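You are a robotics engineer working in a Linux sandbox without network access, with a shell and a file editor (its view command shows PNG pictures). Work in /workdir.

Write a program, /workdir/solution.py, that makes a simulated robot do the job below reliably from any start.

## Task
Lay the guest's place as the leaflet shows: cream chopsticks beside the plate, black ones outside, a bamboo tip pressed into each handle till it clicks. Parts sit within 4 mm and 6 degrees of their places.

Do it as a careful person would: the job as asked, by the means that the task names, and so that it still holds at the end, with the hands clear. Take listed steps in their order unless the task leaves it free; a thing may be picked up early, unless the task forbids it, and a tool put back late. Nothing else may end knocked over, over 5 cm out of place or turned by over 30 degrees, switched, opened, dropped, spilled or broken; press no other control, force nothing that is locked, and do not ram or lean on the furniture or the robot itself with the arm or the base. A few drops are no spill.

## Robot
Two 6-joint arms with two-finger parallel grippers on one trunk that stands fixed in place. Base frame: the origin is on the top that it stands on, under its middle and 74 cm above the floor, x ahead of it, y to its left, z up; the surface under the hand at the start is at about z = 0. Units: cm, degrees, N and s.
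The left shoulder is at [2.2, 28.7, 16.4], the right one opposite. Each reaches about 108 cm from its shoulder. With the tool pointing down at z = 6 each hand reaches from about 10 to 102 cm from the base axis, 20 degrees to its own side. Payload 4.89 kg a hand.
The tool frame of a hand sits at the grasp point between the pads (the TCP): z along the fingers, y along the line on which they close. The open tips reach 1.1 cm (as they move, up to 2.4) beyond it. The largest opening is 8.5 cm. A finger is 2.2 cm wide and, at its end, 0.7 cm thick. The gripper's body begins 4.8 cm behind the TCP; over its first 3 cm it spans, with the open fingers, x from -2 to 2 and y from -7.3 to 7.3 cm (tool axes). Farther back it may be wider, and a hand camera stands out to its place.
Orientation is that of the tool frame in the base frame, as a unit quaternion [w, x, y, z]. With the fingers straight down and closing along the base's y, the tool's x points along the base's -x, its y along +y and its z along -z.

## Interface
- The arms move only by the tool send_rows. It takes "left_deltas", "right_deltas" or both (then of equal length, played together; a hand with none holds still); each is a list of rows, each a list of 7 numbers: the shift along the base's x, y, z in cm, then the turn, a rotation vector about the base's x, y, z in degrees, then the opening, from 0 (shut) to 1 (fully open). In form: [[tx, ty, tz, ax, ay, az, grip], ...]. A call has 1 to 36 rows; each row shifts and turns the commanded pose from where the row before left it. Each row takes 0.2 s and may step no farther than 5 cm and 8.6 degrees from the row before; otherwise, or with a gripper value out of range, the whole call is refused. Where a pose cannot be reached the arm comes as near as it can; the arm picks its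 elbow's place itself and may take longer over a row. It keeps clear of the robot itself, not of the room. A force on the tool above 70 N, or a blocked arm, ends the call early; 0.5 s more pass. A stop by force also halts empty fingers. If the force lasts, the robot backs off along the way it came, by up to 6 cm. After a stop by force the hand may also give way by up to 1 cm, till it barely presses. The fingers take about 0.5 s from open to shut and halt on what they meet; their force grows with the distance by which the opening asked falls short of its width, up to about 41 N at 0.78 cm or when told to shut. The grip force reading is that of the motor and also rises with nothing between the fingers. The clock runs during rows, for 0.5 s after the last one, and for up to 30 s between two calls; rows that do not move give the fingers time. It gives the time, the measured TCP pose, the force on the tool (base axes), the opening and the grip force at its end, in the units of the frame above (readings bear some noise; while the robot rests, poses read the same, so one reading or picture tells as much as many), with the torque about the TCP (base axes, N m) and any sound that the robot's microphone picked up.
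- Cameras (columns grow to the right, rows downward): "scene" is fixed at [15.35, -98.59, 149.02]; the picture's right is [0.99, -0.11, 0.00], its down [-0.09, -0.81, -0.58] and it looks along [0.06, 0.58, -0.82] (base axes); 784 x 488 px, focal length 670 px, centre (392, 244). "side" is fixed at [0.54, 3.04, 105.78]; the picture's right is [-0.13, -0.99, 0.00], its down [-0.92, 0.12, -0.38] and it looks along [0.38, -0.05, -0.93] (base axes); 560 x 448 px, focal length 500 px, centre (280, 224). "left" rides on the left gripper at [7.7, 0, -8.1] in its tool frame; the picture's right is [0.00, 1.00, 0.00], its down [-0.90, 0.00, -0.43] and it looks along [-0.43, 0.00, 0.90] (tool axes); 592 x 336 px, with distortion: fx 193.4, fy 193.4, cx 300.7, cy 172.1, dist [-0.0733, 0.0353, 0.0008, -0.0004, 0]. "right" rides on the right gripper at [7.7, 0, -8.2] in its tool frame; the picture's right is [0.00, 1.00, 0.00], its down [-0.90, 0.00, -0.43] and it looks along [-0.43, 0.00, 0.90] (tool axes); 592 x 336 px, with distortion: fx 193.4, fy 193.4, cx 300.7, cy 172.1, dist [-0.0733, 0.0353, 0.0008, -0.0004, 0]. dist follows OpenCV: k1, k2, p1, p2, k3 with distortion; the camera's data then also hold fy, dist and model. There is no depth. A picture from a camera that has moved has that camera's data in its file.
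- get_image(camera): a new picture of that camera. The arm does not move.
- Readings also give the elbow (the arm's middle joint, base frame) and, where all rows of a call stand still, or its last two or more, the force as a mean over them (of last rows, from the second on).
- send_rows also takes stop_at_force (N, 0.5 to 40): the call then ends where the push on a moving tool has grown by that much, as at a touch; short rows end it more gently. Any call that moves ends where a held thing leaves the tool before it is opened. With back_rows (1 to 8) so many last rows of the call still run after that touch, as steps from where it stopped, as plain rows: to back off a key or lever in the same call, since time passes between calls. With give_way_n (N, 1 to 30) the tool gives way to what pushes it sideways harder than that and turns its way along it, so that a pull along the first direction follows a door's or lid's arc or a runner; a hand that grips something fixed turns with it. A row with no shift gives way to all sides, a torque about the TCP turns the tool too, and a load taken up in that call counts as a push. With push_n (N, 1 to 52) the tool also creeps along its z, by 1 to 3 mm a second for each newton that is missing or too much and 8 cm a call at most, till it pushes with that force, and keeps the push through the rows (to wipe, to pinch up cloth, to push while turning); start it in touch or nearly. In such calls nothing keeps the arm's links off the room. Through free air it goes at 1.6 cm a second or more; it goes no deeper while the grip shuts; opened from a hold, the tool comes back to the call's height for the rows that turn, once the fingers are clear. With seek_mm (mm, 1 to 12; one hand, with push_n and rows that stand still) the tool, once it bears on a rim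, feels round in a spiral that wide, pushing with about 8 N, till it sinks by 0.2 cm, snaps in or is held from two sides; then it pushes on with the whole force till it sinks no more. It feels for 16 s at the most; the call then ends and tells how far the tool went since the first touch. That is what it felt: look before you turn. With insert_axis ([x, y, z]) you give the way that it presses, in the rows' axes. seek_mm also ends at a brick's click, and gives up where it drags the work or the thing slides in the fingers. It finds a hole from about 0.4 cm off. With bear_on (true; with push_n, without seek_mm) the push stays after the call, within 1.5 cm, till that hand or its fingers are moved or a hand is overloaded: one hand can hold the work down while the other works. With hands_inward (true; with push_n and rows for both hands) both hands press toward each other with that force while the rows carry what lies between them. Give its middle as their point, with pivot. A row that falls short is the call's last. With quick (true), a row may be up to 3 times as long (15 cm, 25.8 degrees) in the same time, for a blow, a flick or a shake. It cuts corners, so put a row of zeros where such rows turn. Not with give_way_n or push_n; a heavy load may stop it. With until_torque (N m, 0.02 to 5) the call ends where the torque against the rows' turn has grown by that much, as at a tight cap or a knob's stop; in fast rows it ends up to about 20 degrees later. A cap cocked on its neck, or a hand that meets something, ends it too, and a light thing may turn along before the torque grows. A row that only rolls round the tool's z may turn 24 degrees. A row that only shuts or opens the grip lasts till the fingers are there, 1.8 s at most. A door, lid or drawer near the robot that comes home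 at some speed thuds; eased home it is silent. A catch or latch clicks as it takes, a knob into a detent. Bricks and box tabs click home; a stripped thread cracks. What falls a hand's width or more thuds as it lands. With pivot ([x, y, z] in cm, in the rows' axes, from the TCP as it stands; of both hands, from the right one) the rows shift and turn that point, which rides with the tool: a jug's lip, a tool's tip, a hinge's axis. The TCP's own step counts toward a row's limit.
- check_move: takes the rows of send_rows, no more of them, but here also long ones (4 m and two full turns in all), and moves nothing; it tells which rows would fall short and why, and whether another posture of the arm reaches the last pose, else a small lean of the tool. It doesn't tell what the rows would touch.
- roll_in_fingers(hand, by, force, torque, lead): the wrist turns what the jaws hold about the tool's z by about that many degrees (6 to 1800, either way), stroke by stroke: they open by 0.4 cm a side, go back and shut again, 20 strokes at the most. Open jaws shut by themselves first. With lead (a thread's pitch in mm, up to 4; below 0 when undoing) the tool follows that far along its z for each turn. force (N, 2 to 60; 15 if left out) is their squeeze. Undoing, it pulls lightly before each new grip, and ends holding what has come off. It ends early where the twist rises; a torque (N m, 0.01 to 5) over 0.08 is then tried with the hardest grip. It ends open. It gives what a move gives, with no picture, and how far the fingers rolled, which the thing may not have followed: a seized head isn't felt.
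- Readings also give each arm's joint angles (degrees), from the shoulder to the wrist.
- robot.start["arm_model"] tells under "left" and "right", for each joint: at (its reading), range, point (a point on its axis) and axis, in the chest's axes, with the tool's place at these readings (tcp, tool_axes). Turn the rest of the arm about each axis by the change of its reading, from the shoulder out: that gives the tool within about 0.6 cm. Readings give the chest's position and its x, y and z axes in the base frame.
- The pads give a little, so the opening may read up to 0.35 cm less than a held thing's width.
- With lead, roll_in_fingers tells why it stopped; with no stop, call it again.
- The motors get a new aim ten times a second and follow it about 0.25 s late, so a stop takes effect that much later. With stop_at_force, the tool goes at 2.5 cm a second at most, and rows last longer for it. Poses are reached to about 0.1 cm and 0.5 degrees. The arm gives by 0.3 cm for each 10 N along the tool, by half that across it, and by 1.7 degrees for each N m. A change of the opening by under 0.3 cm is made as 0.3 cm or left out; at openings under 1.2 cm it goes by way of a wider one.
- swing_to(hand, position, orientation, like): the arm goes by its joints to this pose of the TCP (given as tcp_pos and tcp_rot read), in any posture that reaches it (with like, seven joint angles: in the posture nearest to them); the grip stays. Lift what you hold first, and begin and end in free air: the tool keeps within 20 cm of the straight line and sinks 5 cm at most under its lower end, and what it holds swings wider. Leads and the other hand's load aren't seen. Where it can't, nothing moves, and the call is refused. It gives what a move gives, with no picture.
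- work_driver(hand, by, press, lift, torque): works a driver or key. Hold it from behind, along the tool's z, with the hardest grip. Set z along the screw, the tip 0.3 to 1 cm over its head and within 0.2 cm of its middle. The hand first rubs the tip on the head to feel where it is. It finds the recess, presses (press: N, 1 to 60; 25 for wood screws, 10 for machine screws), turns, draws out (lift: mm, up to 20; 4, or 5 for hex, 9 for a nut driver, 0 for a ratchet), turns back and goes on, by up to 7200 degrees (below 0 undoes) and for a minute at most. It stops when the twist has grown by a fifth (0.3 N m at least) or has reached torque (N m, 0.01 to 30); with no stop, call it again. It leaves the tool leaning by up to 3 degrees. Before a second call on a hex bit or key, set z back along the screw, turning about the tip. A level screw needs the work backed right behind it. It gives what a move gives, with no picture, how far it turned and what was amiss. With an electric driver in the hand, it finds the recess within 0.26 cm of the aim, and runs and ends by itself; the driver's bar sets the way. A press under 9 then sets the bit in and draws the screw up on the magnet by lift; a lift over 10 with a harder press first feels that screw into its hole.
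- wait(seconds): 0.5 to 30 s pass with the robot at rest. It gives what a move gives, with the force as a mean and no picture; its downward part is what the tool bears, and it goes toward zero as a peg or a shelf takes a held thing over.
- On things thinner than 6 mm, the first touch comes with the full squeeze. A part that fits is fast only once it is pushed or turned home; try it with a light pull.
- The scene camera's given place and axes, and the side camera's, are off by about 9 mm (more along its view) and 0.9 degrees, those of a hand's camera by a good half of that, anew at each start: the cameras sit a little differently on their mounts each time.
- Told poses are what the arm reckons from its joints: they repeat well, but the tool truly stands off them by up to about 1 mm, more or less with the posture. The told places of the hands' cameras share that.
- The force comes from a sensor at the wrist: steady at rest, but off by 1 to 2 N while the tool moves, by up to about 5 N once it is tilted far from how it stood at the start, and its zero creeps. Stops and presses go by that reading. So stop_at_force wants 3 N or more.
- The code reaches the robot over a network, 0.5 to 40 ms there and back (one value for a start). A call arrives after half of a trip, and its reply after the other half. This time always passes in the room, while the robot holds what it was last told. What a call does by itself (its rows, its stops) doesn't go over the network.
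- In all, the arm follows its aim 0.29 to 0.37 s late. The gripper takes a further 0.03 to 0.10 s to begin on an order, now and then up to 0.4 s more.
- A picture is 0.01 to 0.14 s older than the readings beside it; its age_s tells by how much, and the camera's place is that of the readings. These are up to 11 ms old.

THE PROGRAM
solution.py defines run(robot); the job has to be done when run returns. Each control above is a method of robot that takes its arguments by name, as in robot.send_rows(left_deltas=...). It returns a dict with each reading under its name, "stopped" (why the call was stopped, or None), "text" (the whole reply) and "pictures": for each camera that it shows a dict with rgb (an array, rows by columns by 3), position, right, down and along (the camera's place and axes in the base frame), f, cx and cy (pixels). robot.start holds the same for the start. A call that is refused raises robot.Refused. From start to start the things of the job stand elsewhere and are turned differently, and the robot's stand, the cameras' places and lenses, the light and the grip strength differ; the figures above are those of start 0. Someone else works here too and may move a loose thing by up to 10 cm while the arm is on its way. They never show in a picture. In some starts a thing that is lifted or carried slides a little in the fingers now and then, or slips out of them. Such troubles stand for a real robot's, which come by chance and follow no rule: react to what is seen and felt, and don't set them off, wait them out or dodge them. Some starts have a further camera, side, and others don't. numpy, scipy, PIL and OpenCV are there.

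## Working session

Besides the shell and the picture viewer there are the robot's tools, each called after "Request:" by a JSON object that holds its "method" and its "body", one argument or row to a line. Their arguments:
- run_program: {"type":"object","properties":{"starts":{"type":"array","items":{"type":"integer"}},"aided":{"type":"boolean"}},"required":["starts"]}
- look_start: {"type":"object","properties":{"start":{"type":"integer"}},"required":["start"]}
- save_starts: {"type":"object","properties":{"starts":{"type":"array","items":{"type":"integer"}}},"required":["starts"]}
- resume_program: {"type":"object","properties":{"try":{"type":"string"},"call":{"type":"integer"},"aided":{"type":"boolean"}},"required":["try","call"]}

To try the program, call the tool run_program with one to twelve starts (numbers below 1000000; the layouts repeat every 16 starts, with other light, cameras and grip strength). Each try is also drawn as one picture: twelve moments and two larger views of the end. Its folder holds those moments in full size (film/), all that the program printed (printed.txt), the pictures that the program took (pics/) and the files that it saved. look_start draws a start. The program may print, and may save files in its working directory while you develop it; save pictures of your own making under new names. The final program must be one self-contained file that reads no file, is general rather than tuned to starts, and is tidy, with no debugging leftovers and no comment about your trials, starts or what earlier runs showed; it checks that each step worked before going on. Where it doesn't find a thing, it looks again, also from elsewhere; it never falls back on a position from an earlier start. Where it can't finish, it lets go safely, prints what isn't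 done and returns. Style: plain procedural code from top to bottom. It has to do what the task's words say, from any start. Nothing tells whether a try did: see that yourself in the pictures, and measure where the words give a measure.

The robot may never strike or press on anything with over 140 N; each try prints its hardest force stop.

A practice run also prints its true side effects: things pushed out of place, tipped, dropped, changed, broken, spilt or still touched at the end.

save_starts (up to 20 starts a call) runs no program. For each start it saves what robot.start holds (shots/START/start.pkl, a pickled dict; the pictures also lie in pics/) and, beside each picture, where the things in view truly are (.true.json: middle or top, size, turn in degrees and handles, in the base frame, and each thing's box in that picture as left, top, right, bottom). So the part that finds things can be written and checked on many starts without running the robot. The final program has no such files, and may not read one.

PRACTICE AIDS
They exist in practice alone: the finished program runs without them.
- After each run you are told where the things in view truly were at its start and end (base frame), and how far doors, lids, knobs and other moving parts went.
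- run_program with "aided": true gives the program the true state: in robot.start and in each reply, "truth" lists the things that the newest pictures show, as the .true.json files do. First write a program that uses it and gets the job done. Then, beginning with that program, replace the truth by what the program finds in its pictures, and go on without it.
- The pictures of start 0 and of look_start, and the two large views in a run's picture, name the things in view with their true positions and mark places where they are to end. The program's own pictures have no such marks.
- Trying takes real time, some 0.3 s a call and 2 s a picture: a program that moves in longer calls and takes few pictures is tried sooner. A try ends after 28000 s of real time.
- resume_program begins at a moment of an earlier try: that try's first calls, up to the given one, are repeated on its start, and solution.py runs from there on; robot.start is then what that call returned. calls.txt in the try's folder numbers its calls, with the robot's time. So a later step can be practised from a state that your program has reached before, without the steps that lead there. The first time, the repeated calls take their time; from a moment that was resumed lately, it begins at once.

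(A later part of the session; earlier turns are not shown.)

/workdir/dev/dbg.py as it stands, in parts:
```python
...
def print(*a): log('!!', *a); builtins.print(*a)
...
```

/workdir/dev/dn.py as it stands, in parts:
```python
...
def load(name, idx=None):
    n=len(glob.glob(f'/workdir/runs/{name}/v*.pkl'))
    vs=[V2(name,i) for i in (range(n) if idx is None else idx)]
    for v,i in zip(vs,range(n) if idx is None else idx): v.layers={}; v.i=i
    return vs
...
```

```bash
cd /workdir/dev; cat p5_plan.py p6_survey.py
```

```text
# ---------------------------------------------------------------- keeping clear

def hand_balls(hand, pose, jaws):
    """Balls (x, y, z, radius) that cover the fingers, the gripper, its camera and the wrist."""
    half = jaws / 2
    finger = [(x * (1.1 - r), half + r, FINGER_REACH - back, r) for x in (-1, 0, 1) for back, r in ((0.4, 0.36), (1.45, 0.68), (2.6, 0.68))]
    finger += [(0, half + 1.2, -1.4, 1.1), (0, 0.7 * half + 2.3, -3.6, 1.5), (0, 0.2 * half + 4.5, -6.6, 1.9)]
    balls = np.array([(x, side * y, z, r) for x, y, z, r in finger for side in (-1, 1)]
                     + [(0, 0, -8, 3.4), (0, 0, -13, 4.4), (0, 0, -19, 4.4), (8.2, 0, -9.5, 2.8), (5, 0, -12, 2.8)], float)
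    balls[:, :3] = pose[:3] + balls[:, :3] @ tool_axes(pose).T
    return np.vstack([balls, np.c_[wrist_joints(hand, pose), [5.5] * 3]])


def thing_balls(kind, place):
    length, _, height, radius = SHAPES[kind]
    size = min(height, 1.2)
    ring = [heading(angle) * (radius - size) + (size - height) * UP for angle in range(0, 360, 20)]
    points = to_base(place, ring if radius else np.outer(np.linspace(-length, length, 15), [1, 0, 0]))
    return np.c_[points, np.full(len(points), size)]


def whole(part):
    """The part, with the tip that sits in it."""
    return [part, part.mate] if part.mate and part.mate.clicked else [part]


def part_balls(part, place):
    return np.vstack([thing_balls(each.kind, displaced(place, along)) for each, along in zip(whole(part), (0, SEATED))])


def clearance(job, balls, ignored=()):
    """The least distance from the balls to the leaflet, the walls, the camera pole and the parts."""
    boxes = job.fixtures + [(part.place, SHAPES[part.kind]) for part in job.parts
                            if part.place is not None and not any(part is other for other in ignored)]
    gaps = []
    for place, shape in boxes:
        out = np.maximum(np.abs(to_thing(place, balls[:, :3])) - shape[:3], 0)
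        gaps.append(np.hypot(np.maximum(np.hypot(out[:, 0], out[:, 1]) - shape[3], 0), out[:, 2]) - balls[:, 3])
    return np.min(gaps, initial=np.inf)


def has_room(job, hand, pose, jaws, ignored):
    """Whether the hand fits there: the fingers by a hair, all the rest by a good margin."""
    balls = hand_balls(hand, pose, jaws)
    balls[:, 3] += np.where(balls[:, 3] > 1, 0.8, 0.1)
    span = np.linalg.norm(wrist_joints(hand, pose)[2] - shoulder(hand))
    return 15 < span < 80 and clearance(job, balls, ignored) > 0


def way_to(job, hand, pose):
    """A path up, across and down to the pose, no higher than it takes to keep the hand and its load clear."""
    start, end, load = job.aim[hand], unwound(hand, pose), job.load[hand]

    def clear(at):
        balls = hand_balls(hand, at, reading(job, hand, "width"))
        if load:
            balls = np.vstack([balls, part_balls(load.part, riding(load.part.place, load.pose, at))])
        return np.min(balls[:, 2] - balls[:, 3]) > 3.2 and clearance(job, balls, whole(load.part) if load else []) > 0.8

    def paths(detours):
        for height in (6, 8, 10, 13, 17, 22, 30, 40):
            upright = [moved(p, max(height - p[2], 0) * UP) for p in (start, end)]
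            slanted = [backed(p, max(height - p[2], 0) / -tool_axes(p)[2, 2]) for p in (start, end)]
            middle = np.r_[38.0, (upright[0] + upright[1])[1:] / 2]
            aside = [moved(p, np.r_[38, 30 * SIDE[hand], p[2]] - p[:3]) for p in upright]
            for path in ([upright[0], *aside, upright[1]],) if detours else (upright, [upright[0], middle, upright[1]], slanted):
                if height >= min(start[2], end[2], 40) - 4 and all(
                        clear(a + (b - a) * k) for a, b in zip(path, path[1:]) for k in np.linspace(0, 1, 20)):
                    yield path + [end]

    return next((path for detours in (False, True) for path in islice(paths(detours), 6) if reachable(job, **{hand: path})), None)


def travel(job, hand, *poses):
    """Goes to the first of the poses to which there is a clear way."""
    for pose in poses:
        path = way_to(job, hand, pose)
        if path:
            return go(job, hand, *path, **({"step": 2.0, "turn": 5.0} if job.load[hand] else {}))
    raise Setback(f"the {hand} hand has no clear way")


def look_from(job, hand, poses):
    """A view from the first of the poses that the hand can get to."""
    travel(job, hand, *(pose for pose in poses if has_room(job, hand, pose, reading(job, hand, "width"), [])))
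    return look(job, hand)


def park(job, hand, high=False):
    pose = np.array([40.0, 10, 55, 0, 0, 0]) if high and hand == "left" else HOME[hand]
    if np.linalg.norm(job.aim[hand][:3] - pose[:3]) > 1:
        travel(job, hand, pose)


def other(hand):
    return HANDS[hand == "left"]


# ---------------------------------------------------------------- grasps, as poses about a part's middle

def pinch(along, below, tilt, yaw=0.0, roll=0.0):
    """Grips a long part from above, with the fingers' lowest corner that far below its middle."""
    depth = FINGER_REACH - (below - FINGER_HALF * abs(np.sin(np.radians(tilt)))) / np.cos(np.radians(tilt))
    axes = Rotation.from_euler("x", roll, degrees=True).as_matrix() @ tool_axes([0, 0, 0, yaw, tilt, 0])
    return backed(pose_of([along, 0, 0], axes), depth)


def rim_pinch(direction, side):
    """Grips the plate's rim from that direction, with one finger under it and one inside."""
    point = 6.9 * heading(direction) + 1.1 * UP - 1.4 * heading(direction, 38)
    return backed(np.r_[point, direction + 90 * side, 0, 52 * side], 2.4)


def grasps(kind):
    """The ways to grip a part, the best first."""
    if kind == "rest":
        at_humps = [(along, tilt, roll) for tilt, roll in ((25, 0), (33, 0), (45, 0), (30, 7), (30, -7)) for along in (3.2, -3.2)]
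        return [pinch(along, 0.35, tilt, yaw, roll) for along, tilt, roll in ((0, 25, 0), *at_humps, (0, 8, 0)) for yaw in (0, 180)]
    if kind in HANDLES:
        return [pinch(along, 0.45, tilt, yaw) for along in (0, 2.5, -2.5) for yaw in (0, 180) for tilt in (8, 22, -8)]
    if kind == "cup":
        return [np.array([0, 0, 1.2, yaw, tilt, 0]) for tilt in (0, 15) for yaw in (0, -45, 45, -90, 90, -135, 135, 180)]
    return [rim_pinch(direction, side) for direction in range(-180, 180, 20) for side in (1, -1)]


def tip_grasps(tip):
    """The ways to grip a tip: slanted on its tray, nearly upright if it may lie flat, and elsewhere along it after a setback."""
    along = (0.35, 0.35, 1.9, -0.6)[tip.setbacks % 4]
    slanted = [pinch(along, 1.05, tilt, 0, roll) for tilt in (20, 10) for roll in (0, 18, -18)]
    upright = [pinch(along, 0.7, 6, 0, roll) for roll in (0, 10, -10)]
    return slanted + upright if tip.place[2] == STORED["tip"] and not tip.setbacks else upright + slanted


def usable(job, hand, grasp, part, place):
    """The hand's poses before and at this grip of the part, if there is room for both."""
    pose = carried(grasp, ORIGIN, place)
    poses = [backed(pose, 4.5), pose]
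    return poses if all(has_room(job, hand, p, OPENING[part.kind], [part, part.mate]) for p in poses) else None


def target(job, goal, turn=0.0):
    u, v, height, yaw, slope = goal
    return np.r_[to_base(job.board, [u, v, height]), job.board[3] + yaw + turn, slope]


def plan_carry(job, part, goal):
    """Picks the hand, the grasp and, for a part that looks the same turned, its turn on the board.

    After setbacks with the part, it goes on to the next best ways.
    """
    turns = {"rest": (0, 180), "cup": range(0, 360, 45), "plate": range(0, 360, 20)}.get(part.kind, (0,))
    for hand in HANDS if part.kind in RIMS else HANDS[::-1]:
        park(job, other(hand), high=part.place[1] > 25)
        set_jaws(job, hand, OPENING[part.kind])
        options = []
        for rank, grasp in enumerate(grasps(part.kind)):
            take = usable(job, hand, grasp, part, part.place)
            for turn in turns if take else ():
                leave = usable(job, hand, grasp, part, target(job, goal, turn))
                if leave:
                    swing = abs(unwound(hand, take[1])[3] - unwound(hand, leave[1])[3])
                    stray = sum(np.hypot(*(backed(p[1], 24)[:2] - job.board[:2])) for p in (take, leave))
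                    path = [backed(take[1], 10), take[1], moved(take[1], 2 * UP), moved(leave[1], 10 * UP), leave[1], backed(leave[1], 10)]
                    options.append((swing / 60 + (stray / 8 if part.kind == "plate" else rank), grasp, turn, path))
        options.sort(key=lambda option: option[0])
        best = list(islice((option for option in options[:50] if reachable(job, **{hand: option[3]})), 1 + part.setbacks // 2))
        if best:
            return hand, *best[-1][1:3]
    raise Setback(f"no hand can take the {part.name}")


def joining_place(job, spot):
    """Where a handle that lies at this spot is held for the joining."""
    place = target(job, spot)
    return moved(place, (BOARD_TOP + JOINING_HEIGHT - displaced(place, SEATED)[2]) * UP)


def joining_spots(job, tip):
    """The handle's own place, unless that has led to setbacks; then spots on the board's free half, turned to suit the arms."""
    spare = [(u, v, 0.45, yaw - job.board[3], 0) for yaw in (-90, -45, 0) for u, v in ((-7, 0), (-7, 5), (-7, -5))]
    return [tip.mate.goal] * (tip.setbacks < 2) + [spot for spot in spare if clearance(job, np.vstack(
        [thing_balls("cream", displaced(target(job, spot), along)) for along in (0, SEATED)]), [tip.mate]) > 2]


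def plan_joining(job, tip):
    """Picks the spot for the joining, the hand that brings the tip, its grasp, its pose for the push on the tip's point,
    and the other hand's hold on the handle."""
    holds = [pinch(-2.5, 0.45, -8), pinch(-2.5, 0.55, -20), pinch(-2.5, 0.55, 22, 180), pinch(-4.5, 0.55, -25)]
    for spot in joining_spots(job, tip):
        place = joining_place(job, spot)
        for hand in HANDS if 35 < wrap(place[3]) < 170 else HANDS[::-1]:
            park(job, other(hand))
            set_jaws(job, hand, OPENING["tip"])
            set_jaws(job, other(hand), OPENING[tip.mate.kind])
            for grasp in tip_grasps(tip):
                push = pinch(SHAPES["tip"][0] + FINGER_HALF + 0.6, 1.1, 0, 0, grasp[5])
                take, wait, leave = (usable(job, hand, grasp, tip, at) for at in
                                     (tip.place, displaced(place, SEATED + 3.6), displaced(place, SEATED)))
                behind = usable(job, hand, push, tip, displaced(place, ENTERED))
                if not (take and wait and leave and behind and reachable(job, **{hand: [moved(take[0], 8 * UP), take[1]]})):
                    continue
                for hold in holds:
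                    keep = usable(job, other(hand), hold, tip.mate, target(job, spot))
                    if keep and reachable(job, **{hand: [moved(wait[1], 8 * UP), wait[1], *behind, leave[1]],
                                                  other(hand): [moved(keep[1], 8 * UP), keep[1], moved(keep[1], 2 * UP)]}):
                        return spot, hand, grasp, push, hold
    raise Setback(f"the hands cannot bring the {tip.name} to its handle")


# ---------------------------------------------------------------- looking the table over

def sight(views, kind, place, slack):
    """The place of a part that should be about there."""
    place = fit_thing(views, kind, place, slack)
    if max(clarity(view, kind, place) for view in views) < 0.5:
        raise Setback(f"no {kind} part is where one was expected")
    return place


def sight_board(job, view):
    board, _, count = fit_board([view], job.board, job.mount[view.hand], job.covered, FREE_BOARD)
    if count < 25 or np.hypot(*(board - job.board)[:2]) > 1.0:
        raise Setback("the board has moved")
    job.board = board


def error(job, part, place):
    """How far a part at this place is from where it belongs; a turn counts by how far it shifts the ends."""
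    goal = target(job, part.goal)
    turn = wrap(place[3] - goal[3], 180 if part.kind == "rest" else 360)
    return max(np.hypot(*(place - goal)[:2]), abs(np.radians(turn)) * SHAPES[part.kind][0] / 2)


def inspect(job, hand, part, tolerance):
    """Looks down on a part that has been laid. True if it is in its place; a second view settles any doubt."""
    yaws = job.board[3] + part.goal[3] + np.arange(0, 360, 90 if part.kind in RIMS else 180)
    yaws, views = sorted(yaws, key=lambda yaw: heading(yaw) @ (part.place - job.board)[:3]), []
    for behind, turns in ((2, yaws), (4, yaws[1:] + yaws[:1])):
        views.append(look_from(job, hand, [camera_pose(part.place[:3] + 21 * UP - behind * heading(yaw), yaw, tilt)
                                           for yaw in turns for tilt in (15, 0)]))
        sight_board(job, views[-1])
        for view in views[:-1]:
            fit_board([view], job.board, job.mount[hand], job.covered, FREE_CAMERA)
        part.place = sight(views, part.kind, part.place, (2.5, 1.0, 0, 5, 0))
        for tip in whole(part)[1:]:
            tip.place = displaced(part.place, SEATED)
        if error(job, part, part.place) < tolerance:
            return True
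    return False


def find_board(job, hand):
    """Finds the board from high up. Its gold lines tell which side is the guest's; once parts cover them, it is
    taken not to have turned about."""
    yaws = job.board[3] + np.arange(-44, 45, 2) if job.covered else np.arange(-180, 180, 2)
    for x, y, yaw in ((30, 0, 0), (28, 10, -30), (28, -10, 30)):
        view = look_from(job, hand, [camera_pose([x, y, 46], yaw, tilt) for tilt in (8, 0)])
        board, mount = search_board(view, job.covered, yaws), job.mount[hand]
        board, _, count = fit_board([view], board, mount, job.covered, FREE_BOARD if mount.any() else FREE_BOTH, (5, 3, 1.5))
        if count > 0.35 * len(gold_lines(job.covered)[0]):
            job.board = board
            return view
    raise Setback("the board is not to be seen")


def calibrate(job, hand):
    """Turns and shifts the hand above the board, which shows just how the camera sits on it."""
    views = [look_from(job, hand, [np.r_[job.board[0], job.board[1] + out * SIDE[hand], 15, yaw * SIDE[hand], 0, 0]])
             for out, yaw in ((0, -90), (-11, 0), (11, 0), (0, 90))]
    board, mount, count = fit_board(views, job.board, np.zeros(6), (), FREE_BOTH, (12, 8, 5, 3, 1.5))
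    if count < 350:
        raise Setback(f"the {hand} camera does not see the board's lines")
    job.board, job.mount[hand], job.grey[hand] = board, mount, table_grey(views, board)


def note_fixtures(job, view):
    """What the hands must keep off: the leaning leaflet, the wall on the left, and the camera pole with its clamp."""
    leaflet = displaced(find_leaflet(view, job.board), slope=63)
    job.fixtures = [(displaced(leaflet, 14.8), (15, 28, 0.1, 0)), (np.array([30, job.board[1] + 106, 0, 0, 0]), (100, 50, 100, 0)),
                    (ORIGIN, (8.5, 5.5, 12.5, 0)), (ORIGIN, (0, 0, 100, 3))]
    job.table = to_thing(np.r_[leaflet[:4], 0], GROUND)[..., 0] < -0.5


def settled(job, part, place):
    """The place, at the exact height and slope of the part's tray or of its place on the board if it is near those."""
    goal = target(job, part.goal)
    for height, slope in ([(goal[2], goal[4])] if error(job, part, place) < 1.0 else []) + [(STORED[part.kind], 0.0)]:
        if abs(place[2] - height) < (0.55 if part.kind in STICKS else 0.25) and abs(place[4] - slope) < 4.5:
            return np.r_[place[:2], height, place[3], slope]
    return place


def find_parts(job, views):
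    """Looks for each part that is still to lay where it was last seen, and for the others all over the table."""
    loose = [part for part in job.parts if not (part.done or part.clicked)]
    for part in loose:
        if part.place is not None:
            score, place = confirmed(views, part.kind, part.place)
            part.place = settled(job, part, place) if score > SURE[part.kind] else None
    for kind in ("plate", "cup", "rest", *STICKS):
        for part in job.parts:
            if part.clicked:
                part.place = None if part.mate.place is None else displaced(part.mate.place, SEATED)
        missing = [part for part in loose if part.kind == kind and part.place is None]
        taken = [outside(part.kind, part.place, GROUND)[0] > 0.6 for part in job.parts
                 if part.kind in (kind, "plate", "cup") and part.place is not None]
        taken += [outside("rest", target(job, job.parts[0].goal), GROUND)[0] > 1.0] if kind == "tip" else []
        places = find_things(views, kind, len(missing), np.all([job.table, *taken], 0)) if missing else []
        for part, place in zip(missing, sorted(places, key=lambda place: np.hypot(*(place - job.board)[:2]))):
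            part.place = settled(job, part, place)


def sweep(job, hand, vantages):
    """Views from those of the places that the hand can get to."""
    park(job, other(hand))
    set_jaws(job, hand, JAWS)
    if not job.mount[hand].any():
        calibrate(job, hand)
    views = []
    for ahead, out, height, yaw in vantages:
        point = np.array([job.board[0] + ahead, job.board[1] + out * SIDE[hand], height])
        with suppress(Setback):
            views.append(look_from(job, hand, [camera_pose(point, yaw * SIDE[hand] + turn, 8) for turn in (0, 180)]))
    return views


def survey(job):
    """Finds the board, checks the parts that have been laid, and finds the others, from further places if need be."""
    park(job, "right")
    set_jaws(job, "left", JAWS)
    if not job.mount["left"].any():
        find_board(job, "left")
        calibrate(job, "left")
    overview = find_board(job, "left")
    if not job.fixtures:
        note_fixtures(job, overview)
    for part in job.parts:
        if part.kind == "tip":
            part.done = part.clicked and part.mate.done
        elif part.done:
            part.done, part.place = False, target(job, part.goal)
            with suppress(Setback):
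                part.done = inspect(job, "left", part, TOLERANCE)
    if all(part.done for part in job.parts):
        return
    views = sweep(job, "left", SWEEPS[0])
    for hand, vantages in zip(("right", "left", "right", "left", "right"), (SWEEPS[0], SWEEPS[1], SWEEPS[1], SWEEPS[2], SWEEPS[2])):
        views += sweep(job, hand, vantages)
        find_parts(job, views)
        if all(part.place is not None for part in job.parts):
            return
    raise Setback("not found: " + ", ".join(part.name for part in job.parts if part.place is None))
```

```bash
cd /workdir/dev; cat dbg.py; cut -c1-220 ../runs/028_start12/log.txt | head -70
```

```text
# ======== debugging wrappers (development only)
import pickle, sys, time, traceback, builtins
np.set_printoptions(precision=2, suppress=True, linewidth=220)
_LOG = open('log.txt', 'w', buffering=1)
def log(*a): builtins.print(*a, file=_LOG)
def print(*a): log('!!', *a); builtins.print(*a)
def kind_of(name):
    for k, n in (('cream', 'cream'), ('black', 'black'), ('tip', 'bamboo'), ('rest', 'k rest'), ('plate', 'plate'), ('cup', 'cup'), ('board', 'board')):
        if n in name: return k
def tplace(t):
    k = kind_of(t['name']); c = list(t['centre'])
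    if k in ('cream', 'black', 'tip'): return np.array(c + [t['yaw'] + 90, 90 - t['tilt']], float)
    if k == 'board': c[2] = 1.0
    return np.array(c + [t['yaw'], t['tilt']], float)
class Stop(Exception): pass
class Spy:
    def __init__(s, robot): s.r = robot; s.last = {}; s.n = {}
    def __getattr__(s, name):
        f = getattr(s.r, name)
        if name not in ('get_image', 'send_rows', 'check_move', 'wait'): return f
        def g(**k):
            s.n[name] = s.n.get(name, 0) + 1
            s.last[name] = r = f(**k); return r
        return g
_look, _send, _run, _reachable, _sight, _go, _inspect, _survey, _feel = look, send, run, reachable, sight, go, inspect, survey, feel
ROUNDS = 5; _N = [0]; _JOB = [None]; STOP_AFTER_SURVEY = False
def _stack(n=4):
    f = sys._getframe(2); names = []
    while f and len(names) < n:
        if not f.f_code.co_name.startswith(('<', '_', 'wrapped')) and f.f_code.co_name not in ('run', 'look_from', 'work', 'paths') and f.f_code.co_name not in names: names.append(f.f_code.co_name)
        f = f.f_back
    return names
def look(job, hand):
    _JOB[0] = job
    v = _look(job, hand)
    v.truth = job.robot.last['get_image'].get('truth') or []
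    if _N[0] == 0: log('get_image keys', list(job.robot.last['get_image']))
    d = {a: b for a, b in vars(v).items() if a != 'layers'}
    d['rgb'] = v.rgb.astype(np.uint8); d['aim'] = job.aim[hand]; d['by'] = _stack(3)
    d['board'] = job.board; d['mount'] = dict(job.mount); d['t'] = job.reply.get('t'); d['covered'] = set(job.covered)
    d['parts'] = [(p.name, p.kind, p.place) for p in job.parts]; d['pose'] = measured_pose(job, hand)
    d['load'] = {h: l and (l.part.name, l.part.kind, riding(l.part.place, l.pose, measured_pose(job, h))) for h, l in job.load.items()}
    pickle.dump(d, open(f'v{_N[0]:03d}.pkl', 'wb')); log(f'  [v{_N[0]:03d} {hand} {" ".join(d["by"])} call {sum(job.robot.n.values())}]'); _N[0] += 1
    return v
def _terr(truth, kind, place):
    ts = [tplace(t) for t in truth if kind_of(t['name']) == kind]
    if not ts: return None
    t = min(ts, key=lambda t: np.linalg.norm(t[:3] - place[:3]))
    if kind in RIMS: return np.r_[place[:3] - t[:3], t[4]]
    return np.r_[to_thing(t, place[:3]), wrap(place[3] - t[3], 180 if kind == 'rest' else 360), place[4] - t[4]]
def sight(views, kind, place, slack):
    try: f = _sight(views, kind, place, slack)
    except Setback:
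        log('     sight FAILED', kind, 'exp-truth', _terr(views[0].truth, kind, place)); raise
    log('     sight', kind, 'moved', np.r_[to_thing(place, f[:3]), f[3:] - place[3:]], 'err', _terr(views[0].truth, kind, f), 'clar', np.array([clarity(v, kind, f) for v in views]))
    return f
def inspect(job, hand, part, tolerance):
    e = _inspect(job, hand, part, tolerance); truth = job.robot.last['get_image'].get('truth') or []
    b = [tplace(t) for t in truth if kind_of(t['name']) == 'board']
    log('     inspect', part.name, e, to_thing(job.board, part.place[:3])[:2] - part.goal[:2], 'board err', (job.board - b[0])[[0, 1]] if b else None)
    return e
def survey(job):
    t = time.process_time(); log('== survey t', job.reply['t']); truth = {}
    n0 = _N[0]
    try: _survey(job)
    except Setback as e:
        if not STOP_AFTER_SURVEY: raise
        print(e)
    finally:
        for k in range(n0, _N[0]):
            for x in pickle.load(open(f'v{k:03d}.pkl', 'rb'))['truth']: truth[x['name'], tuple(x['centre'])] = x
        log('   board', job.board, 'mount', job.mount, 'cpu', round(time.process_time() - t), 'leaf', job.fixtures and job.fixtures[0][0])
        for p in job.parts: log('   stock', p.name, p.place, p.done, None if p.place is None else _terr(list(truth.values()), p.kind, p.place))
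    if STOP_AFTER_SURVEY: raise Stop
def send(job, hand, rows, **o):
    s = _send(job, hand, rows, **o)
    extra = [l for l in job.reply['text'].split('\n') if not l.startswith(('t:', 'left_', 'right_', 'chest', 'left joints', 'right joints', 'truth'))]
    if extra: log('  >>', job.reply['t'], hand, ' '.join(_stack()[1:]), ':', ' | '.join(extra).replace("the force on the tool changed by as much as was asked; the commanded pose now lies on the row's line, as far along as the tool got", 'touch')[:300], reading(job, hand, 'ft_force'), reading(job, hand, 'width'))
    return s
def go(job, hand, *poses, **o):
    try: _go(job, hand, *poses, **o)
    finally:
        miss = measured_pose(job, hand) - unwound(hand, poses[-1])
        if np.abs(miss[:3]).max() > 0.06 or np.abs(miss[3:]).max() > 0.4: log('     miss', hand, _stack(2), miss)
def feel(job, hand, shift, force, **o):
    a = job.aim[hand]; r = _feel(job, hand, shift, force, **o); d = (job.aim[hand] - a)[:3]; n = np.linalg.norm(shift) + 1e-9
    log('     feel', hand, _stack(1), 'asked %.2f went %.2f' % (n, d @ shift / n), 'aside', d - shift * (d @ shift) / n / n, r, reading(job, hand, 'ft_force'))
    return r
def reachable(job, **paths):
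    r = _reachable(job, **paths)
    if not r: log('   unreach', _stack(2), {h: np.round(p[-1]) for h, p in paths.items()}, job.robot.last['check_move']['text'].replace('\n', ' ')[:110])
    return r
def _traced(name):
    f = globals()[name]
    def wrapped(job, part, *a):
        if name in ('lay', 'join'): log('==', name, part.name, part.place, 't', job.reply['t'])
        r = f(job, part, *a)
        if name.startswith('plan'): log('   plan', r)
        return r
    globals()[name] = wrapped
for _name in ('lay', 'join', 'plan_carry', 'plan_joining'): _traced(_name)
def _verdict(job):
    truth = job.robot.get_image(camera='scene').get('truth') or []
    for k in range(_N[0] - 1, -1, -1):
        have = {}
        for t in truth: have[t['name']] = have.get(t['name'], 0) + 1
        older = pickle.load(open(f'v{k:03d}.pkl', 'rb'))['truth']
        truth += [t for t in older if t['name'] not in have]
    b = [tplace(t) for t in truth if kind_of(t['name']) == 'board']
    if not b: return
    b = np.r_[b[0][:3], job.board[3], 0]; out = []
    for p in job.parts:
        ts = [to_thing(b, tplace(t)[:3]) - p.goal[:3] for t in truth if kind_of(t['name']) == p.kind]
        out.append(min((np.linalg.norm(t) for t in ts), default=99)); log('final', p.name, min(ts, key=np.linalg.norm) if ts else None)
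    print('errors', np.array(out))
def run(robot):
    spy = Spy(robot); t = time.time()
    try: _run(spy)
    except Stop: pass
    except Exception: print(traceback.format_exc()[-600:])
    if not STOP_AFTER_SURVEY: _verdict(_JOB[0])
    print('calls', spy.n, 'real', round(time.time() - t), 'cpu', round(time.process_time()))
     miss left [] [-0.01  0.04 -0.07  0.11 -0.23 -0.  ]
     miss right [] [ 0.01  0.05 -0.07 -0.   -0.23 -0.  ]
== survey t 4.6
     miss left ['travel', 'find_board'] [-0.   -0.08  0.06  0.12  0.15  0.01]
get_image keys ['stopped', 'text', 'taken', 'truth', 'pictures']
  [v000 left find_board survey call 7]
  [v001 left calibrate survey call 10]
  [v002 left calibrate survey call 13]
  [v003 left calibrate survey call 16]
  [v004 left calibrate survey call 19]
  [v005 left find_board survey call 22]
     miss left ['travel', 'sweep'] [ 0.08 -0.05  0.01  0.09  0.03  0.09]
  [v006 left sweep survey call 25]
     miss left ['travel', 'sweep'] [ 0.03 -0.06 -0.01  0.01  0.03  0.08]
  [v007 left sweep survey call 28]
  [v008 left sweep survey call 31]
  [v009 left sweep survey call 34]
     miss left ['travel', 'sweep'] [ 0.05 -0.19 -0.03  0.06  0.11 -0.32]
  [v010 left sweep survey call 37]
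     miss right ['travel', 'calibrate'] [-0.03 -0.07  0.   -0.32  0.16 -0.  ]
  [v011 right calibrate sweep survey call 42]
  [v012 right calibrate sweep survey call 45]
  [v013 right calibrate sweep survey call 48]
     miss right ['travel', 'calibrate'] [ 0.05 -0.07  0.04  0.08 -0.16 -0.  ]
  [v014 right calibrate sweep survey call 51]
  [v015 right sweep survey call 54]
  [v016 right sweep survey call 57]
  [v017 right sweep survey call 60]
  [v018 right sweep survey call 63]
  [v019 right sweep survey call 66]
   board [ 32.09   3.43   1.   -90.44   0.  ] mount {'left': array([-0.32,  0.11, -0.28, -0.08, -0.04,  0.27]), 'right': array([-0.24, -0.28, -0.06,  0.05,  0.38, -0.2 ])} cpu 42 leaf [55.93  3.66 13.19  3.   63.  ]
   stock chopstick rest [19.75 43.74  1.4  88.85  0.  ] False [-0.04 -0.05  0.   -0.15  0.  ]
   stock cream handle 1 [ 24.58 -21.99   2.2    2.01   0.  ] False [0.08 0.01 0.   0.01 0.  ]
   stock cream handle 2 [ 24.59 -26.98   2.2    1.93   0.  ] False [-0.11  0.03  0.   -0.07  0.  ]
   stock black handle 3 [ 24.82 -32.04   2.2    2.15   0.  ] False [-0.08 -0.04  0.    0.15  0.  ]
   stock black handle 4 [ 24.97 -37.     2.2    1.84   0.  ] False [-0.03 -0.    0.   -0.16  0.  ]
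   stock tip 1 [ 39.56 -21.54   2.     2.1    0.  ] False [-0.04  0.06  0.    0.1   0.  ]
   stock tip 2 [ 39.75 -26.5    2.     2.3    0.  ] False [-0.05  0.1   0.    0.3   0.  ]
   stock tip 3 [ 39.92 -31.45   2.     1.57   0.  ] False [ 0.02  0.05  0.   -0.43  0.  ]
   stock tip 4 [ 40.11 -36.52   2.     2.4    0.  ] False [0.01 0.08 0.   0.4  0.  ]
   stock cup [24.34 32.64  3.1  -2.25  0.  ] False [-0.06  0.04  0.    0.  ]
   stock plate [36.74 40.21  1.7  -3.91  0.  ] False [-0.06  0.01  0.    0.  ]
== lay chopstick rest [19.75 43.74  1.4  88.85  0.  ] t 72.0
     miss left ['travel', 'park'] [ 0.03 -0.1   0.04  0.    0.    0.23]
   unreach ['plan_carry', 'carry'] {'right': array([ 37., -10.,  13., -90.,  25.,   0.])} right hand would fall short: row 2, 3 (row 2: the arm would meet the other arm; short by 7.2 cm and 0.0 degree
   unreach ['plan_carry', 'carry'] {'right': array([ 37.,  -7.,  13., -90.,  25.,   0.])} right hand would fall short: row 2, 3 (row 2: the arm would meet the other arm; short by 9.8 cm and 0.0 degree
   unreach ['plan_carry', 'carry'] {'right': array([38.,  0., 13., 90., 25.,  0.])} right hand would fall short: row 2, 3 (row 2: the arm would meet the other arm; short by 7.2 cm and 0.0 degree
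   plan ('right', array([ -4.28,   0.  ,   2.32, 180.  ,  25.  ,   0.  ]), 180)
     miss right ['travel', 'take'] [-0.09 -0.06  0.1  -0.25 -0.33  0.02]
  [v020 right take carry lay call 76]
     sight rest moved [-0.07  0.07  0.    0.25  0.  ] err [ 0.03 -0.12  0.    0.1   0.  ] clar [1.31]
     miss right ['take', 'carry'] [-0.01 -0.06  0.04 -0.19  0.16 -0.41]
  >> 117.5 right take carry lay : stopped in row 21 (right hand): touch [ 1.3 -0.6  1.6] 3.25
     feel right ['take'] asked 4.03 went 3.42 aside [-0.01  0.07  0.03] True [ 1.3 -0.6  1.6]
     miss right ['take', 'carry'] [-0.08 -0.03  0.   -0.02  0.08 -0.09]
!! Setback: the fingers did not get the chopstick rest.
== survey t 123.9
     miss right ['travel', 'park'] [ 0.04  0.13 -0.07  0.11 -0.23  0.34]
  [v021 left find_board survey call 88]
  [v022 left sweep survey call 91]
  [v023 left sweep survey call 94]
     miss left ['travel', 'sweep'] [-0.04  0.05 -0.07 -0.08  0.11 -0.01]
  [v024 left sweep survey call 97]
  [v025 left sweep survey call 100]
     miss left ['travel', 'sweep'] [ 0.   -0.11 -0.05 -0.1   0.03 -0.25]
  [v026 left sweep survey call 103]
  [v027 right sweep survey call 109]
  [v028 right sweep survey call 112]
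     miss right ['travel', 'sweep'] [ 0.02  0.02  0.06 -0.09  0.03 -0.09]
  [v029 right sweep survey call 115]
```

View /workdir/runs/028_start12/film.png

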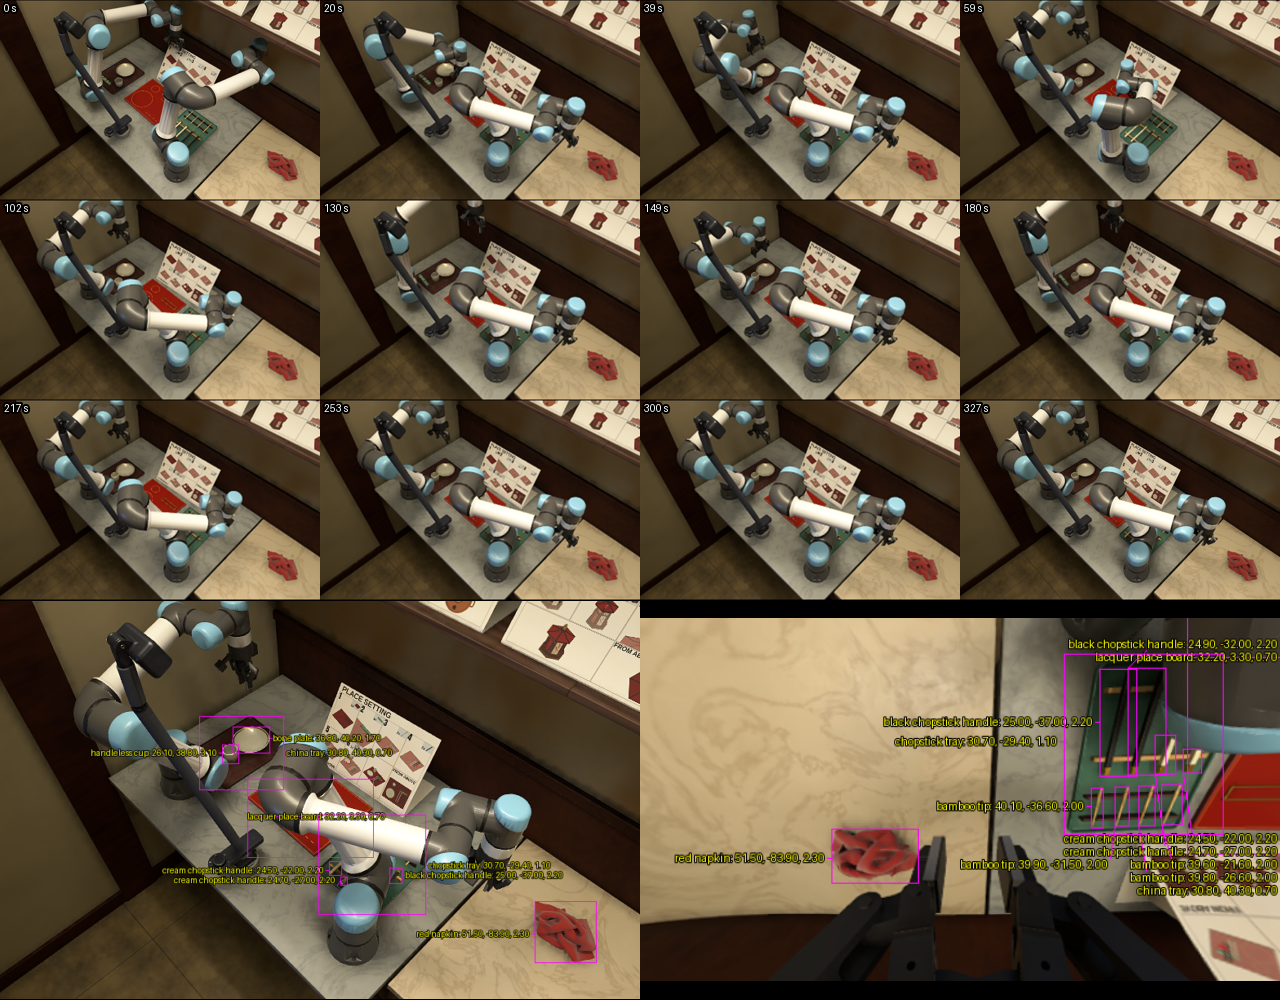

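```bash
cd /workdir/dev; cat dv.py | head -60; python3 - <<'E'
import pickle,glob,numpy as np
for k in (10,19,20,21,22,23,24,25,26):
    d=pickle.load(open(f'/workdir/runs/028_start12/v{k:03d}.pkl','rb'))
    print(k,d['t'],[(t['name'][-6:],t['centre'],t['yaw']) for t in d['truth'] if 'cup' in t['name'] or 'rest' in t['name']])
E
sed -n 70,140p ../runs/028_start12/log.txt | cut -c1-250 | grep -v 'miss\|\[v0' | head -50; sed -n 75,88p ../runs/028_start12/calls.txt | cut -c1-200
```

```text
import pickle, glob, sys, os, time
import numpy as np, cv2
from types import SimpleNamespace
_src=''.join(open(f).read() for f in sorted(glob.glob('/workdir/dev/p[0-9]_*.py')))
exec(compile(_src,'sol','exec'),globals())
np.set_printoptions(precision=2, suppress=True, linewidth=170)
def rdir(r): return glob.glob(f'/workdir/runs/{int(r):03d}_*')[0]
def V(r,i):
    d=pickle.load(open(f'{rdir(r)}/v{i:03d}.pkl','rb')); v=SimpleNamespace(**d); v.rgb=v.rgb.astype(np.float32); v.mounts=d['mount']; v.mount=d['mount'][v.hand]; v.tag=f'{r}/{i}'
    return mounted(v,v.mount)
def nviews(r): return len(glob.glob(rdir(r)+'/v*.pkl'))
def save(n,im): cv2.imwrite(f'/workdir/view/{n}.png',np.ascontiguousarray(np.clip(im,0,255).astype(np.uint8)[...,::-1]) if im.ndim==3 else np.clip(im,0,255).astype(np.uint8))
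def draw(v,P=None,scale=2,crop=None,px=None,text=None,gain=1):
    im=cv2.resize(np.clip(v.rgb*gain,0,255).astype(np.uint8),None,fx=scale,fy=scale,interpolation=cv2.INTER_CUBIC)
    for Q,c in ((None if P is None else project(v,np.asarray(P,float)),(0,255,255)),(px,(255,0,255))):
        if Q is not None:
            for p in Q.reshape(-1,2): cv2.circle(im,tuple(int(round(((a+.5)*scale-.5)*8)) for a in p),8,c,-1,cv2.LINE_AA,3)
    if crop: im=im[int(crop[1]*scale):int((crop[1]+crop[3])*scale),int(crop[0]*scale):int((crop[0]+crop[2])*scale)]
    im=np.ascontiguousarray(im[::-1,::-1]); cv2.putText(im,text or v.tag,(4,14),0,0.5,(0,255,255),1)
    return im
def grid(n,ims,cols):
    h=max(i.shape[0] for i in ims); w=max(i.shape[1] for i in ims)
    ims=[np.pad(i if i.ndim==3 else np.dstack([i]*3),((0,h-i.shape[0]),(0,w-i.shape[1]),(0,0))) for i in ims]
    while len(ims)%cols: ims.append(ims[0]*0)
    save(n,np.vstack([np.hstack(ims[i:i+cols]) for i in range(0,len(ims),cols)]))
def ortho(v,place,hx,hy,res,z=0):
    x,y=np.meshgrid(np.arange(-hx*res,hx*res+1)/res,np.arange(hy*res,-hy*res-1,-1)/res)
    P=to_base(np.asarray(place,float),np.stack([x,y,0*x+z],-1))
    px=project(v,P).astype(np.float32)
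    return cv2.remap(v.rgb,px,None,cv2.INTER_CUBIC)
def ruled(im,hx,hy,res,gain=1.2):
    im=np.clip(im*gain,0,255).astype(np.uint8)
    for k in np.arange(-int(hx*2),int(hx*2)+1)/2:
        x=int(round((k+hx)*res)); cv2.line(im,(x,0),(x,10 if k%1 else 18),(0,255,255),1)
        if k%1==0: cv2.putText(im,str(int(k)),(x+2,28),0,0.4,(0,255,255),1)
    for k in np.arange(-int(hy*2),int(hy*2)+1)/2:
        y=int(round((hy-k)*res)); cv2.line(im,(0,y),(10 if k%1 else 18,y),(0,255,255),1)
    return im
def old(r,n,mount=None):
    d=pickle.load(open(f'{rdir(r)}/{n}.pkl','rb'))
    v=SimpleNamespace(rgb=d['rgb'].astype(np.float32),told_at=np.array(d['position']),told_axes=Rotation.from_matrix([d['right'],d['down'],d['along']]).as_matrix(),focal=np.array([d['f'],d['fy']]),centre=np.array([d['cx'],d['cy']]),dist=d['dist'],jaws=8.5,tag=n)
    return mounted(v,np.array(mount))
MR=[-0.135, -0.199, 0.11, 0.136, 0.102, -0.222]; ML=[-0.233, 0.136, -0.04, 0.537, -0.316, -0.257]
def kind_of(name):
    for k,n in (('cream','cream'),('black','black'),('tip','bamboo'),('rest','k rest'),('plate','plate'),('cup','cup'),('board','board')):
        if n in name: return k
def tplace(t):
    k=kind_of(t['name']); c=list(t['centre'])
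    if k in ('cream','black','tip'): return np.array(c+[t['yaw']+90,90-t['tilt']],float)
    if k=='board': c[2]=1.0
    return np.array(c+[t['yaw'],0],float)
def truths(v,k): return [tplace(t) for t in v.truth if kind_of(t['name'])==k]
def V2(name,i):
    d=pickle.load(open(glob.glob(f'/workdir/runs/{name}')[0]+f'/v{i:03d}.pkl','rb')); v=SimpleNamespace(**d); v.rgb=v.rgb.astype(np.float32); v.mounts=d['mount']; v.mount=d['mount'][v.hand]; v.tag=f'{name}/{i}'.replace('_start','s')
    if not hasattr(v,'screen'): v.screen=np.array([[0,0,-99,1.0]])
    return mounted(v,v.mount)
def views_of(name):
    return [V2(name,i) for i in range(len(glob.glob(f'/workdir/runs/{name}/v*.pkl')))]
10 45.1 [('k rest', [19.8, 43.7, 1.4], -91.0), ('ss cup', [24.4, 32.6, 3.1], -91.0)]
19 72.0 [('k rest', [19.8, 43.7, 1.4], -91.0), ('ss cup', [24.4, 32.6, 3.1], -91.0)]
20 111.9 [('k rest', [19.8, 43.7, 1.4], -91.0), ('ss cup', [26.1, 38.8, 3.1], -97.0)]
21 132.2 [('k rest', [18.8, 43.9, 1.4], -99.0), ('ss cup', [26.1, 38.8, 3.1], -97.0)]
22 137.5 [('k rest', [18.8, 43.9, 1.4], -99.0), ('ss cup', [26.1, 38.8, 3.1], -97.0)]
23 139.3 [('k rest', [18.8, 43.9, 1.4], -99.0), ('ss cup', [26.1, 38.8, 3.1], -97.0)]
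24 141.0 [('k rest', [18.8, 43.9, 1.4], -99.0), ('ss cup', [26.1, 38.8, 3.1], -97.0)]
25 142.7 [('k rest', [18.8, 43.9, 1.4], -99.0), ('ss cup', [26.1, 38.8, 3.1], -97.0)]
26 149.0 [('k rest', [18.8, 43.9, 1.4], -99.0), ('ss cup', [26.1, 38.8, 3.1], -97.0)]
   board [ 32.23   3.28   1.   -90.54   0.  ] mount {'left': array([-0.32,  0.11, -0.28, -0.08, -0.04,  0.27]), 'right': array([-0.24, -0.28, -0.06,  0.05,  0.38, -0.2 ])} cpu 7 leaf [55.93  3.66 13.19  3.   63.  ]
   stock chopstick rest [18.75 43.97  1.4  81.04  0.  ] False [-0.06 -0.06  0.    0.04  0.  ]
   stock cream handle 1 [ 24.62 -21.98   2.2    2.1    0.  ] False [0.12 0.01 0.   0.1  0.  ]
   stock cream handle 2 [ 24.6  -26.97   2.2    1.95   0.  ] False [-0.1   0.03  0.   -0.05  0.  ]
   stock black handle 3 [ 24.81 -31.94   2.2    1.87   0.  ] False [-0.08  0.07  0.   -0.13  0.  ]
   stock black handle 4 [ 25.01 -36.99   2.2    1.71   0.  ] False [ 0.02  0.01  0.   -0.29  0.  ]
   stock tip 1 [ 39.58 -21.52   2.     2.32   0.  ] False [-0.02  0.08  0.    0.32  0.  ]
   stock tip 2 [ 39.73 -26.5    2.     2.07   0.  ] False [-0.06  0.11  0.    0.07  0.  ]
   stock tip 3 [ 39.98 -31.45   2.     1.5    0.  ] False [ 0.08  0.05  0.   -0.5   0.  ]
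   stock tip 4 [ 40.12 -36.51   2.     2.06   0.  ] False [0.02 0.09 0.   0.06 0.  ]
   stock cup [26.03 38.84  3.1  -1.71  0.  ] False [-0.07  0.04  0.    0.  ]
   stock plate [36.77 40.21  1.7  -3.91  0.  ] False [-0.03  0.01  0.    0.  ]
== lay chopstick rest [18.75 43.97  1.4  81.04  0.  ] t 165.2
   unreach ['plan_carry', 'carry'] {'right': array([ 38., -10.,  13., -91.,  25.,   0.])} right hand would fall short: row 1, 2, 3, 4 (row 1: the arm would meet the other arm; short by 2.4 cm and 1.0 
   unreach ['plan_carry', 'carry'] {'right': array([ 38.,  -7.,  13., -91.,  25.,   0.])} right hand would fall short: row 1, 2, 3, 4 (row 1: the arm would meet the other arm; short by 4.1 cm and 1.0 
   unreach ['plan_carry', 'carry'] {'right': array([38.,  0., 13., 89., 25.,  0.])} right hand would fall short: row 1, 2, 3, 4 (row 1: the arm would meet the other arm; short by 2.4 cm and 1.0 
   unreach ['plan_carry', 'carry'] {'right': array([ 38., -13.,  13., -91.,  25.,   0.])} right hand would fall short: row 1, 2, 3 (row 1: the arm would meet the other arm; short by 0.3 cm and 0.0 deg
   unreach ['plan_carry', 'carry'] {'right': array([38., -3., 13., 89., 25.,  0.])} right hand would fall short: row 1, 2, 3, 4 (row 1: the arm would meet the other arm; short by 4.1 cm and 1.0 
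   unreach ['plan_carry', 'carry'] {'right': array([ 38.,  -9.,  13., -91.,  33.,   0.])} right hand would fall short: row 1, 2, 3, 4 (row 1: the arm would meet the other arm; short by 2.9 cm and 1.0 
   unreach ['plan_carry', 'carry'] {'right': array([38.,  4., 13., 89., 25.,  0.])} right hand would fall short: row 1, 2, 3, 4 (row 1: the arm would meet the other arm; short by 0.3 cm and 0.0 
   unreach ['plan_carry', 'carry'] {'right': array([ 38., -15.,  13., -91.,  33.,   0.])} right hand would fall short: row 2, 3 (row 2: the arm would meet the other arm; short by 5.3 cm and 0.0 degree
   unreach ['plan_carry', 'carry'] {'right': array([38., -1., 13., 89., 33.,  0.])} right hand would fall short: row 1, 2, 3, 4 (row 1: the arm would meet the other arm; short by 2.9 cm and 1.0 
   unreach ['plan_carry', 'carry'] {'right': array([38.,  5., 13., 89., 33.,  0.])} right hand would fall short: row 2, 3 (row 2: the arm would meet the other arm; short by 5.3 cm and 0.0 degree
   unreach ['plan_carry', 'carry'] {'right': array([ 38., -17.,  11., -91.,  45.,   0.])} right hand would fall short: row 2, 3 (row 2: the arm would meet the robot's body; short by 4.4 cm and 0.0 deg
   unreach ['plan_carry', 'carry'] {'right': array([ 39.,  -8.,  13., -95.,  30.,  -8.])} right hand would fall short: row 2, 3 (row 2: the arm would meet the other arm; short by 8.6 cm and 0.0 degree
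   unreach ['plan_carry', 'carry'] {'right': array([38.,  7., 11., 89., 45.,  0.])} right hand would fall short: row 2, 3 (row 2: the arm would meet the robot's body; short by 4.4 cm and 0.0 deg
   unreach ['plan_carry', 'carry'] {'right': array([36., -2., 13., 85., 30., -8.])} right hand would fall short: row 2, 3, 4 (row 2: the arm would meet the other arm; short by 8.6 cm and 0.0 deg
   unreach ['plan_carry', 'carry'] {'right': array([ 36.,  -8.,  13., -87.,  30.,   8.])} right hand would fall short: row 1, 2, 3, 4 (row 1: the arm would meet the other arm; short by 5.9 cm and 1.0 
   unreach ['plan_carry', 'carry'] {'right': array([ 36., -14.,  13., -87.,  30.,   8.])} right hand would fall short: row 1, 2, 3 (row 1: the arm would meet the other arm; short by 0.8 cm and 0.0 deg
   unreach ['plan_carry', 'carry'] {'right': array([39., -2., 13., 93., 30.,  8.])} right hand would fall short: row 1, 2, 3, 4 (row 1: the arm would meet the other arm; short by 5.9 cm and 1.0 
   unreach ['plan_carry', 'carry'] {'right': array([ 38.,  -7.,  14., -91.,   8.,   0.])} right hand would fall short: row 1, 2, 3, 4 (row 1: the arm would meet the other arm; short by 4.0 cm and 0.0 
   unreach ['plan_carry', 'carry'] {'right': array([39.,  5., 13., 93., 30.,  8.])} right hand would fall short: row 1, 2, 3, 4 (row 1: the arm would meet the other arm; short by 0.8 cm and 0.0 
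   unreach ['plan_carry', 'carry'] {'right': array([38., -3., 14., 89.,  8., -0.])} right hand would fall short: row 1, 2, 3, 4 (row 1: the arm would meet the other arm; short by 4.0 cm and 0.0 
!! Setback: no hand can take the chopstick rest.
== survey t 180.1
   board [ 32.27   3.29   1.   -90.56   0.  ] mount {'left': array([-0.32,  0.11, -0.28, -0.08, -0.04,  0.27]), 'right': array([-0.24, -0.28, -0.06,  0.05,  0.38, -0.2 ])} cpu 5 leaf [55.93  3.66 13.19  3.   63.  ]
   stock chopstick rest [18.71 43.98  1.4  80.99  0.  ] False [-0.07 -0.1   0.   -0.01  0.  ]
   stock cream handle 1 [ 24.61 -21.99   2.2    2.08   0.  ] False [0.11 0.01 0.   0.08 0.  ]
   stock cream handle 2 [ 24.68 -26.98   2.2    1.84   0.  ] False [-0.02  0.02  0.   -0.16  0.  ]
   stock black handle 3 [ 24.82 -32.02   2.2    2.15   0.  ] False [-0.08 -0.02  0.    0.15  0.  ]
   stock black handle 4 [ 24.98 -36.99   2.2    1.85   0.  ] False [-0.02  0.01  0.   -0.15  0.  ]
   stock tip 1 [ 39.6  -21.53   2.     2.19   0.  ] False [0.   0.07 0.   0.19 0.  ]
   stock tip 2 [ 39.73 -26.52   2.     1.97   0.  ] False [-0.06  0.09  0.   -0.03  0.  ]
   stock tip 3 [ 39.93 -31.45   2.     1.71   0.  ] False [ 0.03  0.05  0.   -0.29  0.  ]
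   stock tip 4 [ 40.1  -36.51   2.     2.09   0.  ] False [0.   0.08 0.   0.09 0.  ]
   stock cup [26.06 38.86  3.1  -1.71  0.  ] False [-0.04  0.06  0.    0.  ]
   stock plate [36.77 40.22  1.7  -3.91  0.  ] False [-0.03  0.02  0.    0.  ]
== lay chopstick rest [18.71 43.98  1.4  80.99  0.  ] t 216.5
75 111.9 s send_rows
76 112.0 s get_image
77 112.9 s send_rows
78 117.5 s send_rows
79 118.4 s send_rows
80 119.5 s send_rows
81 120.6 s send_rows
82 122.6 s send_rows
83 123.9 s send_rows
84 124.0 s check_move
85 130.0 s send_rows
86 130.1 s check_move
87 132.2 s send_rows
88 132.2 s get_image
```

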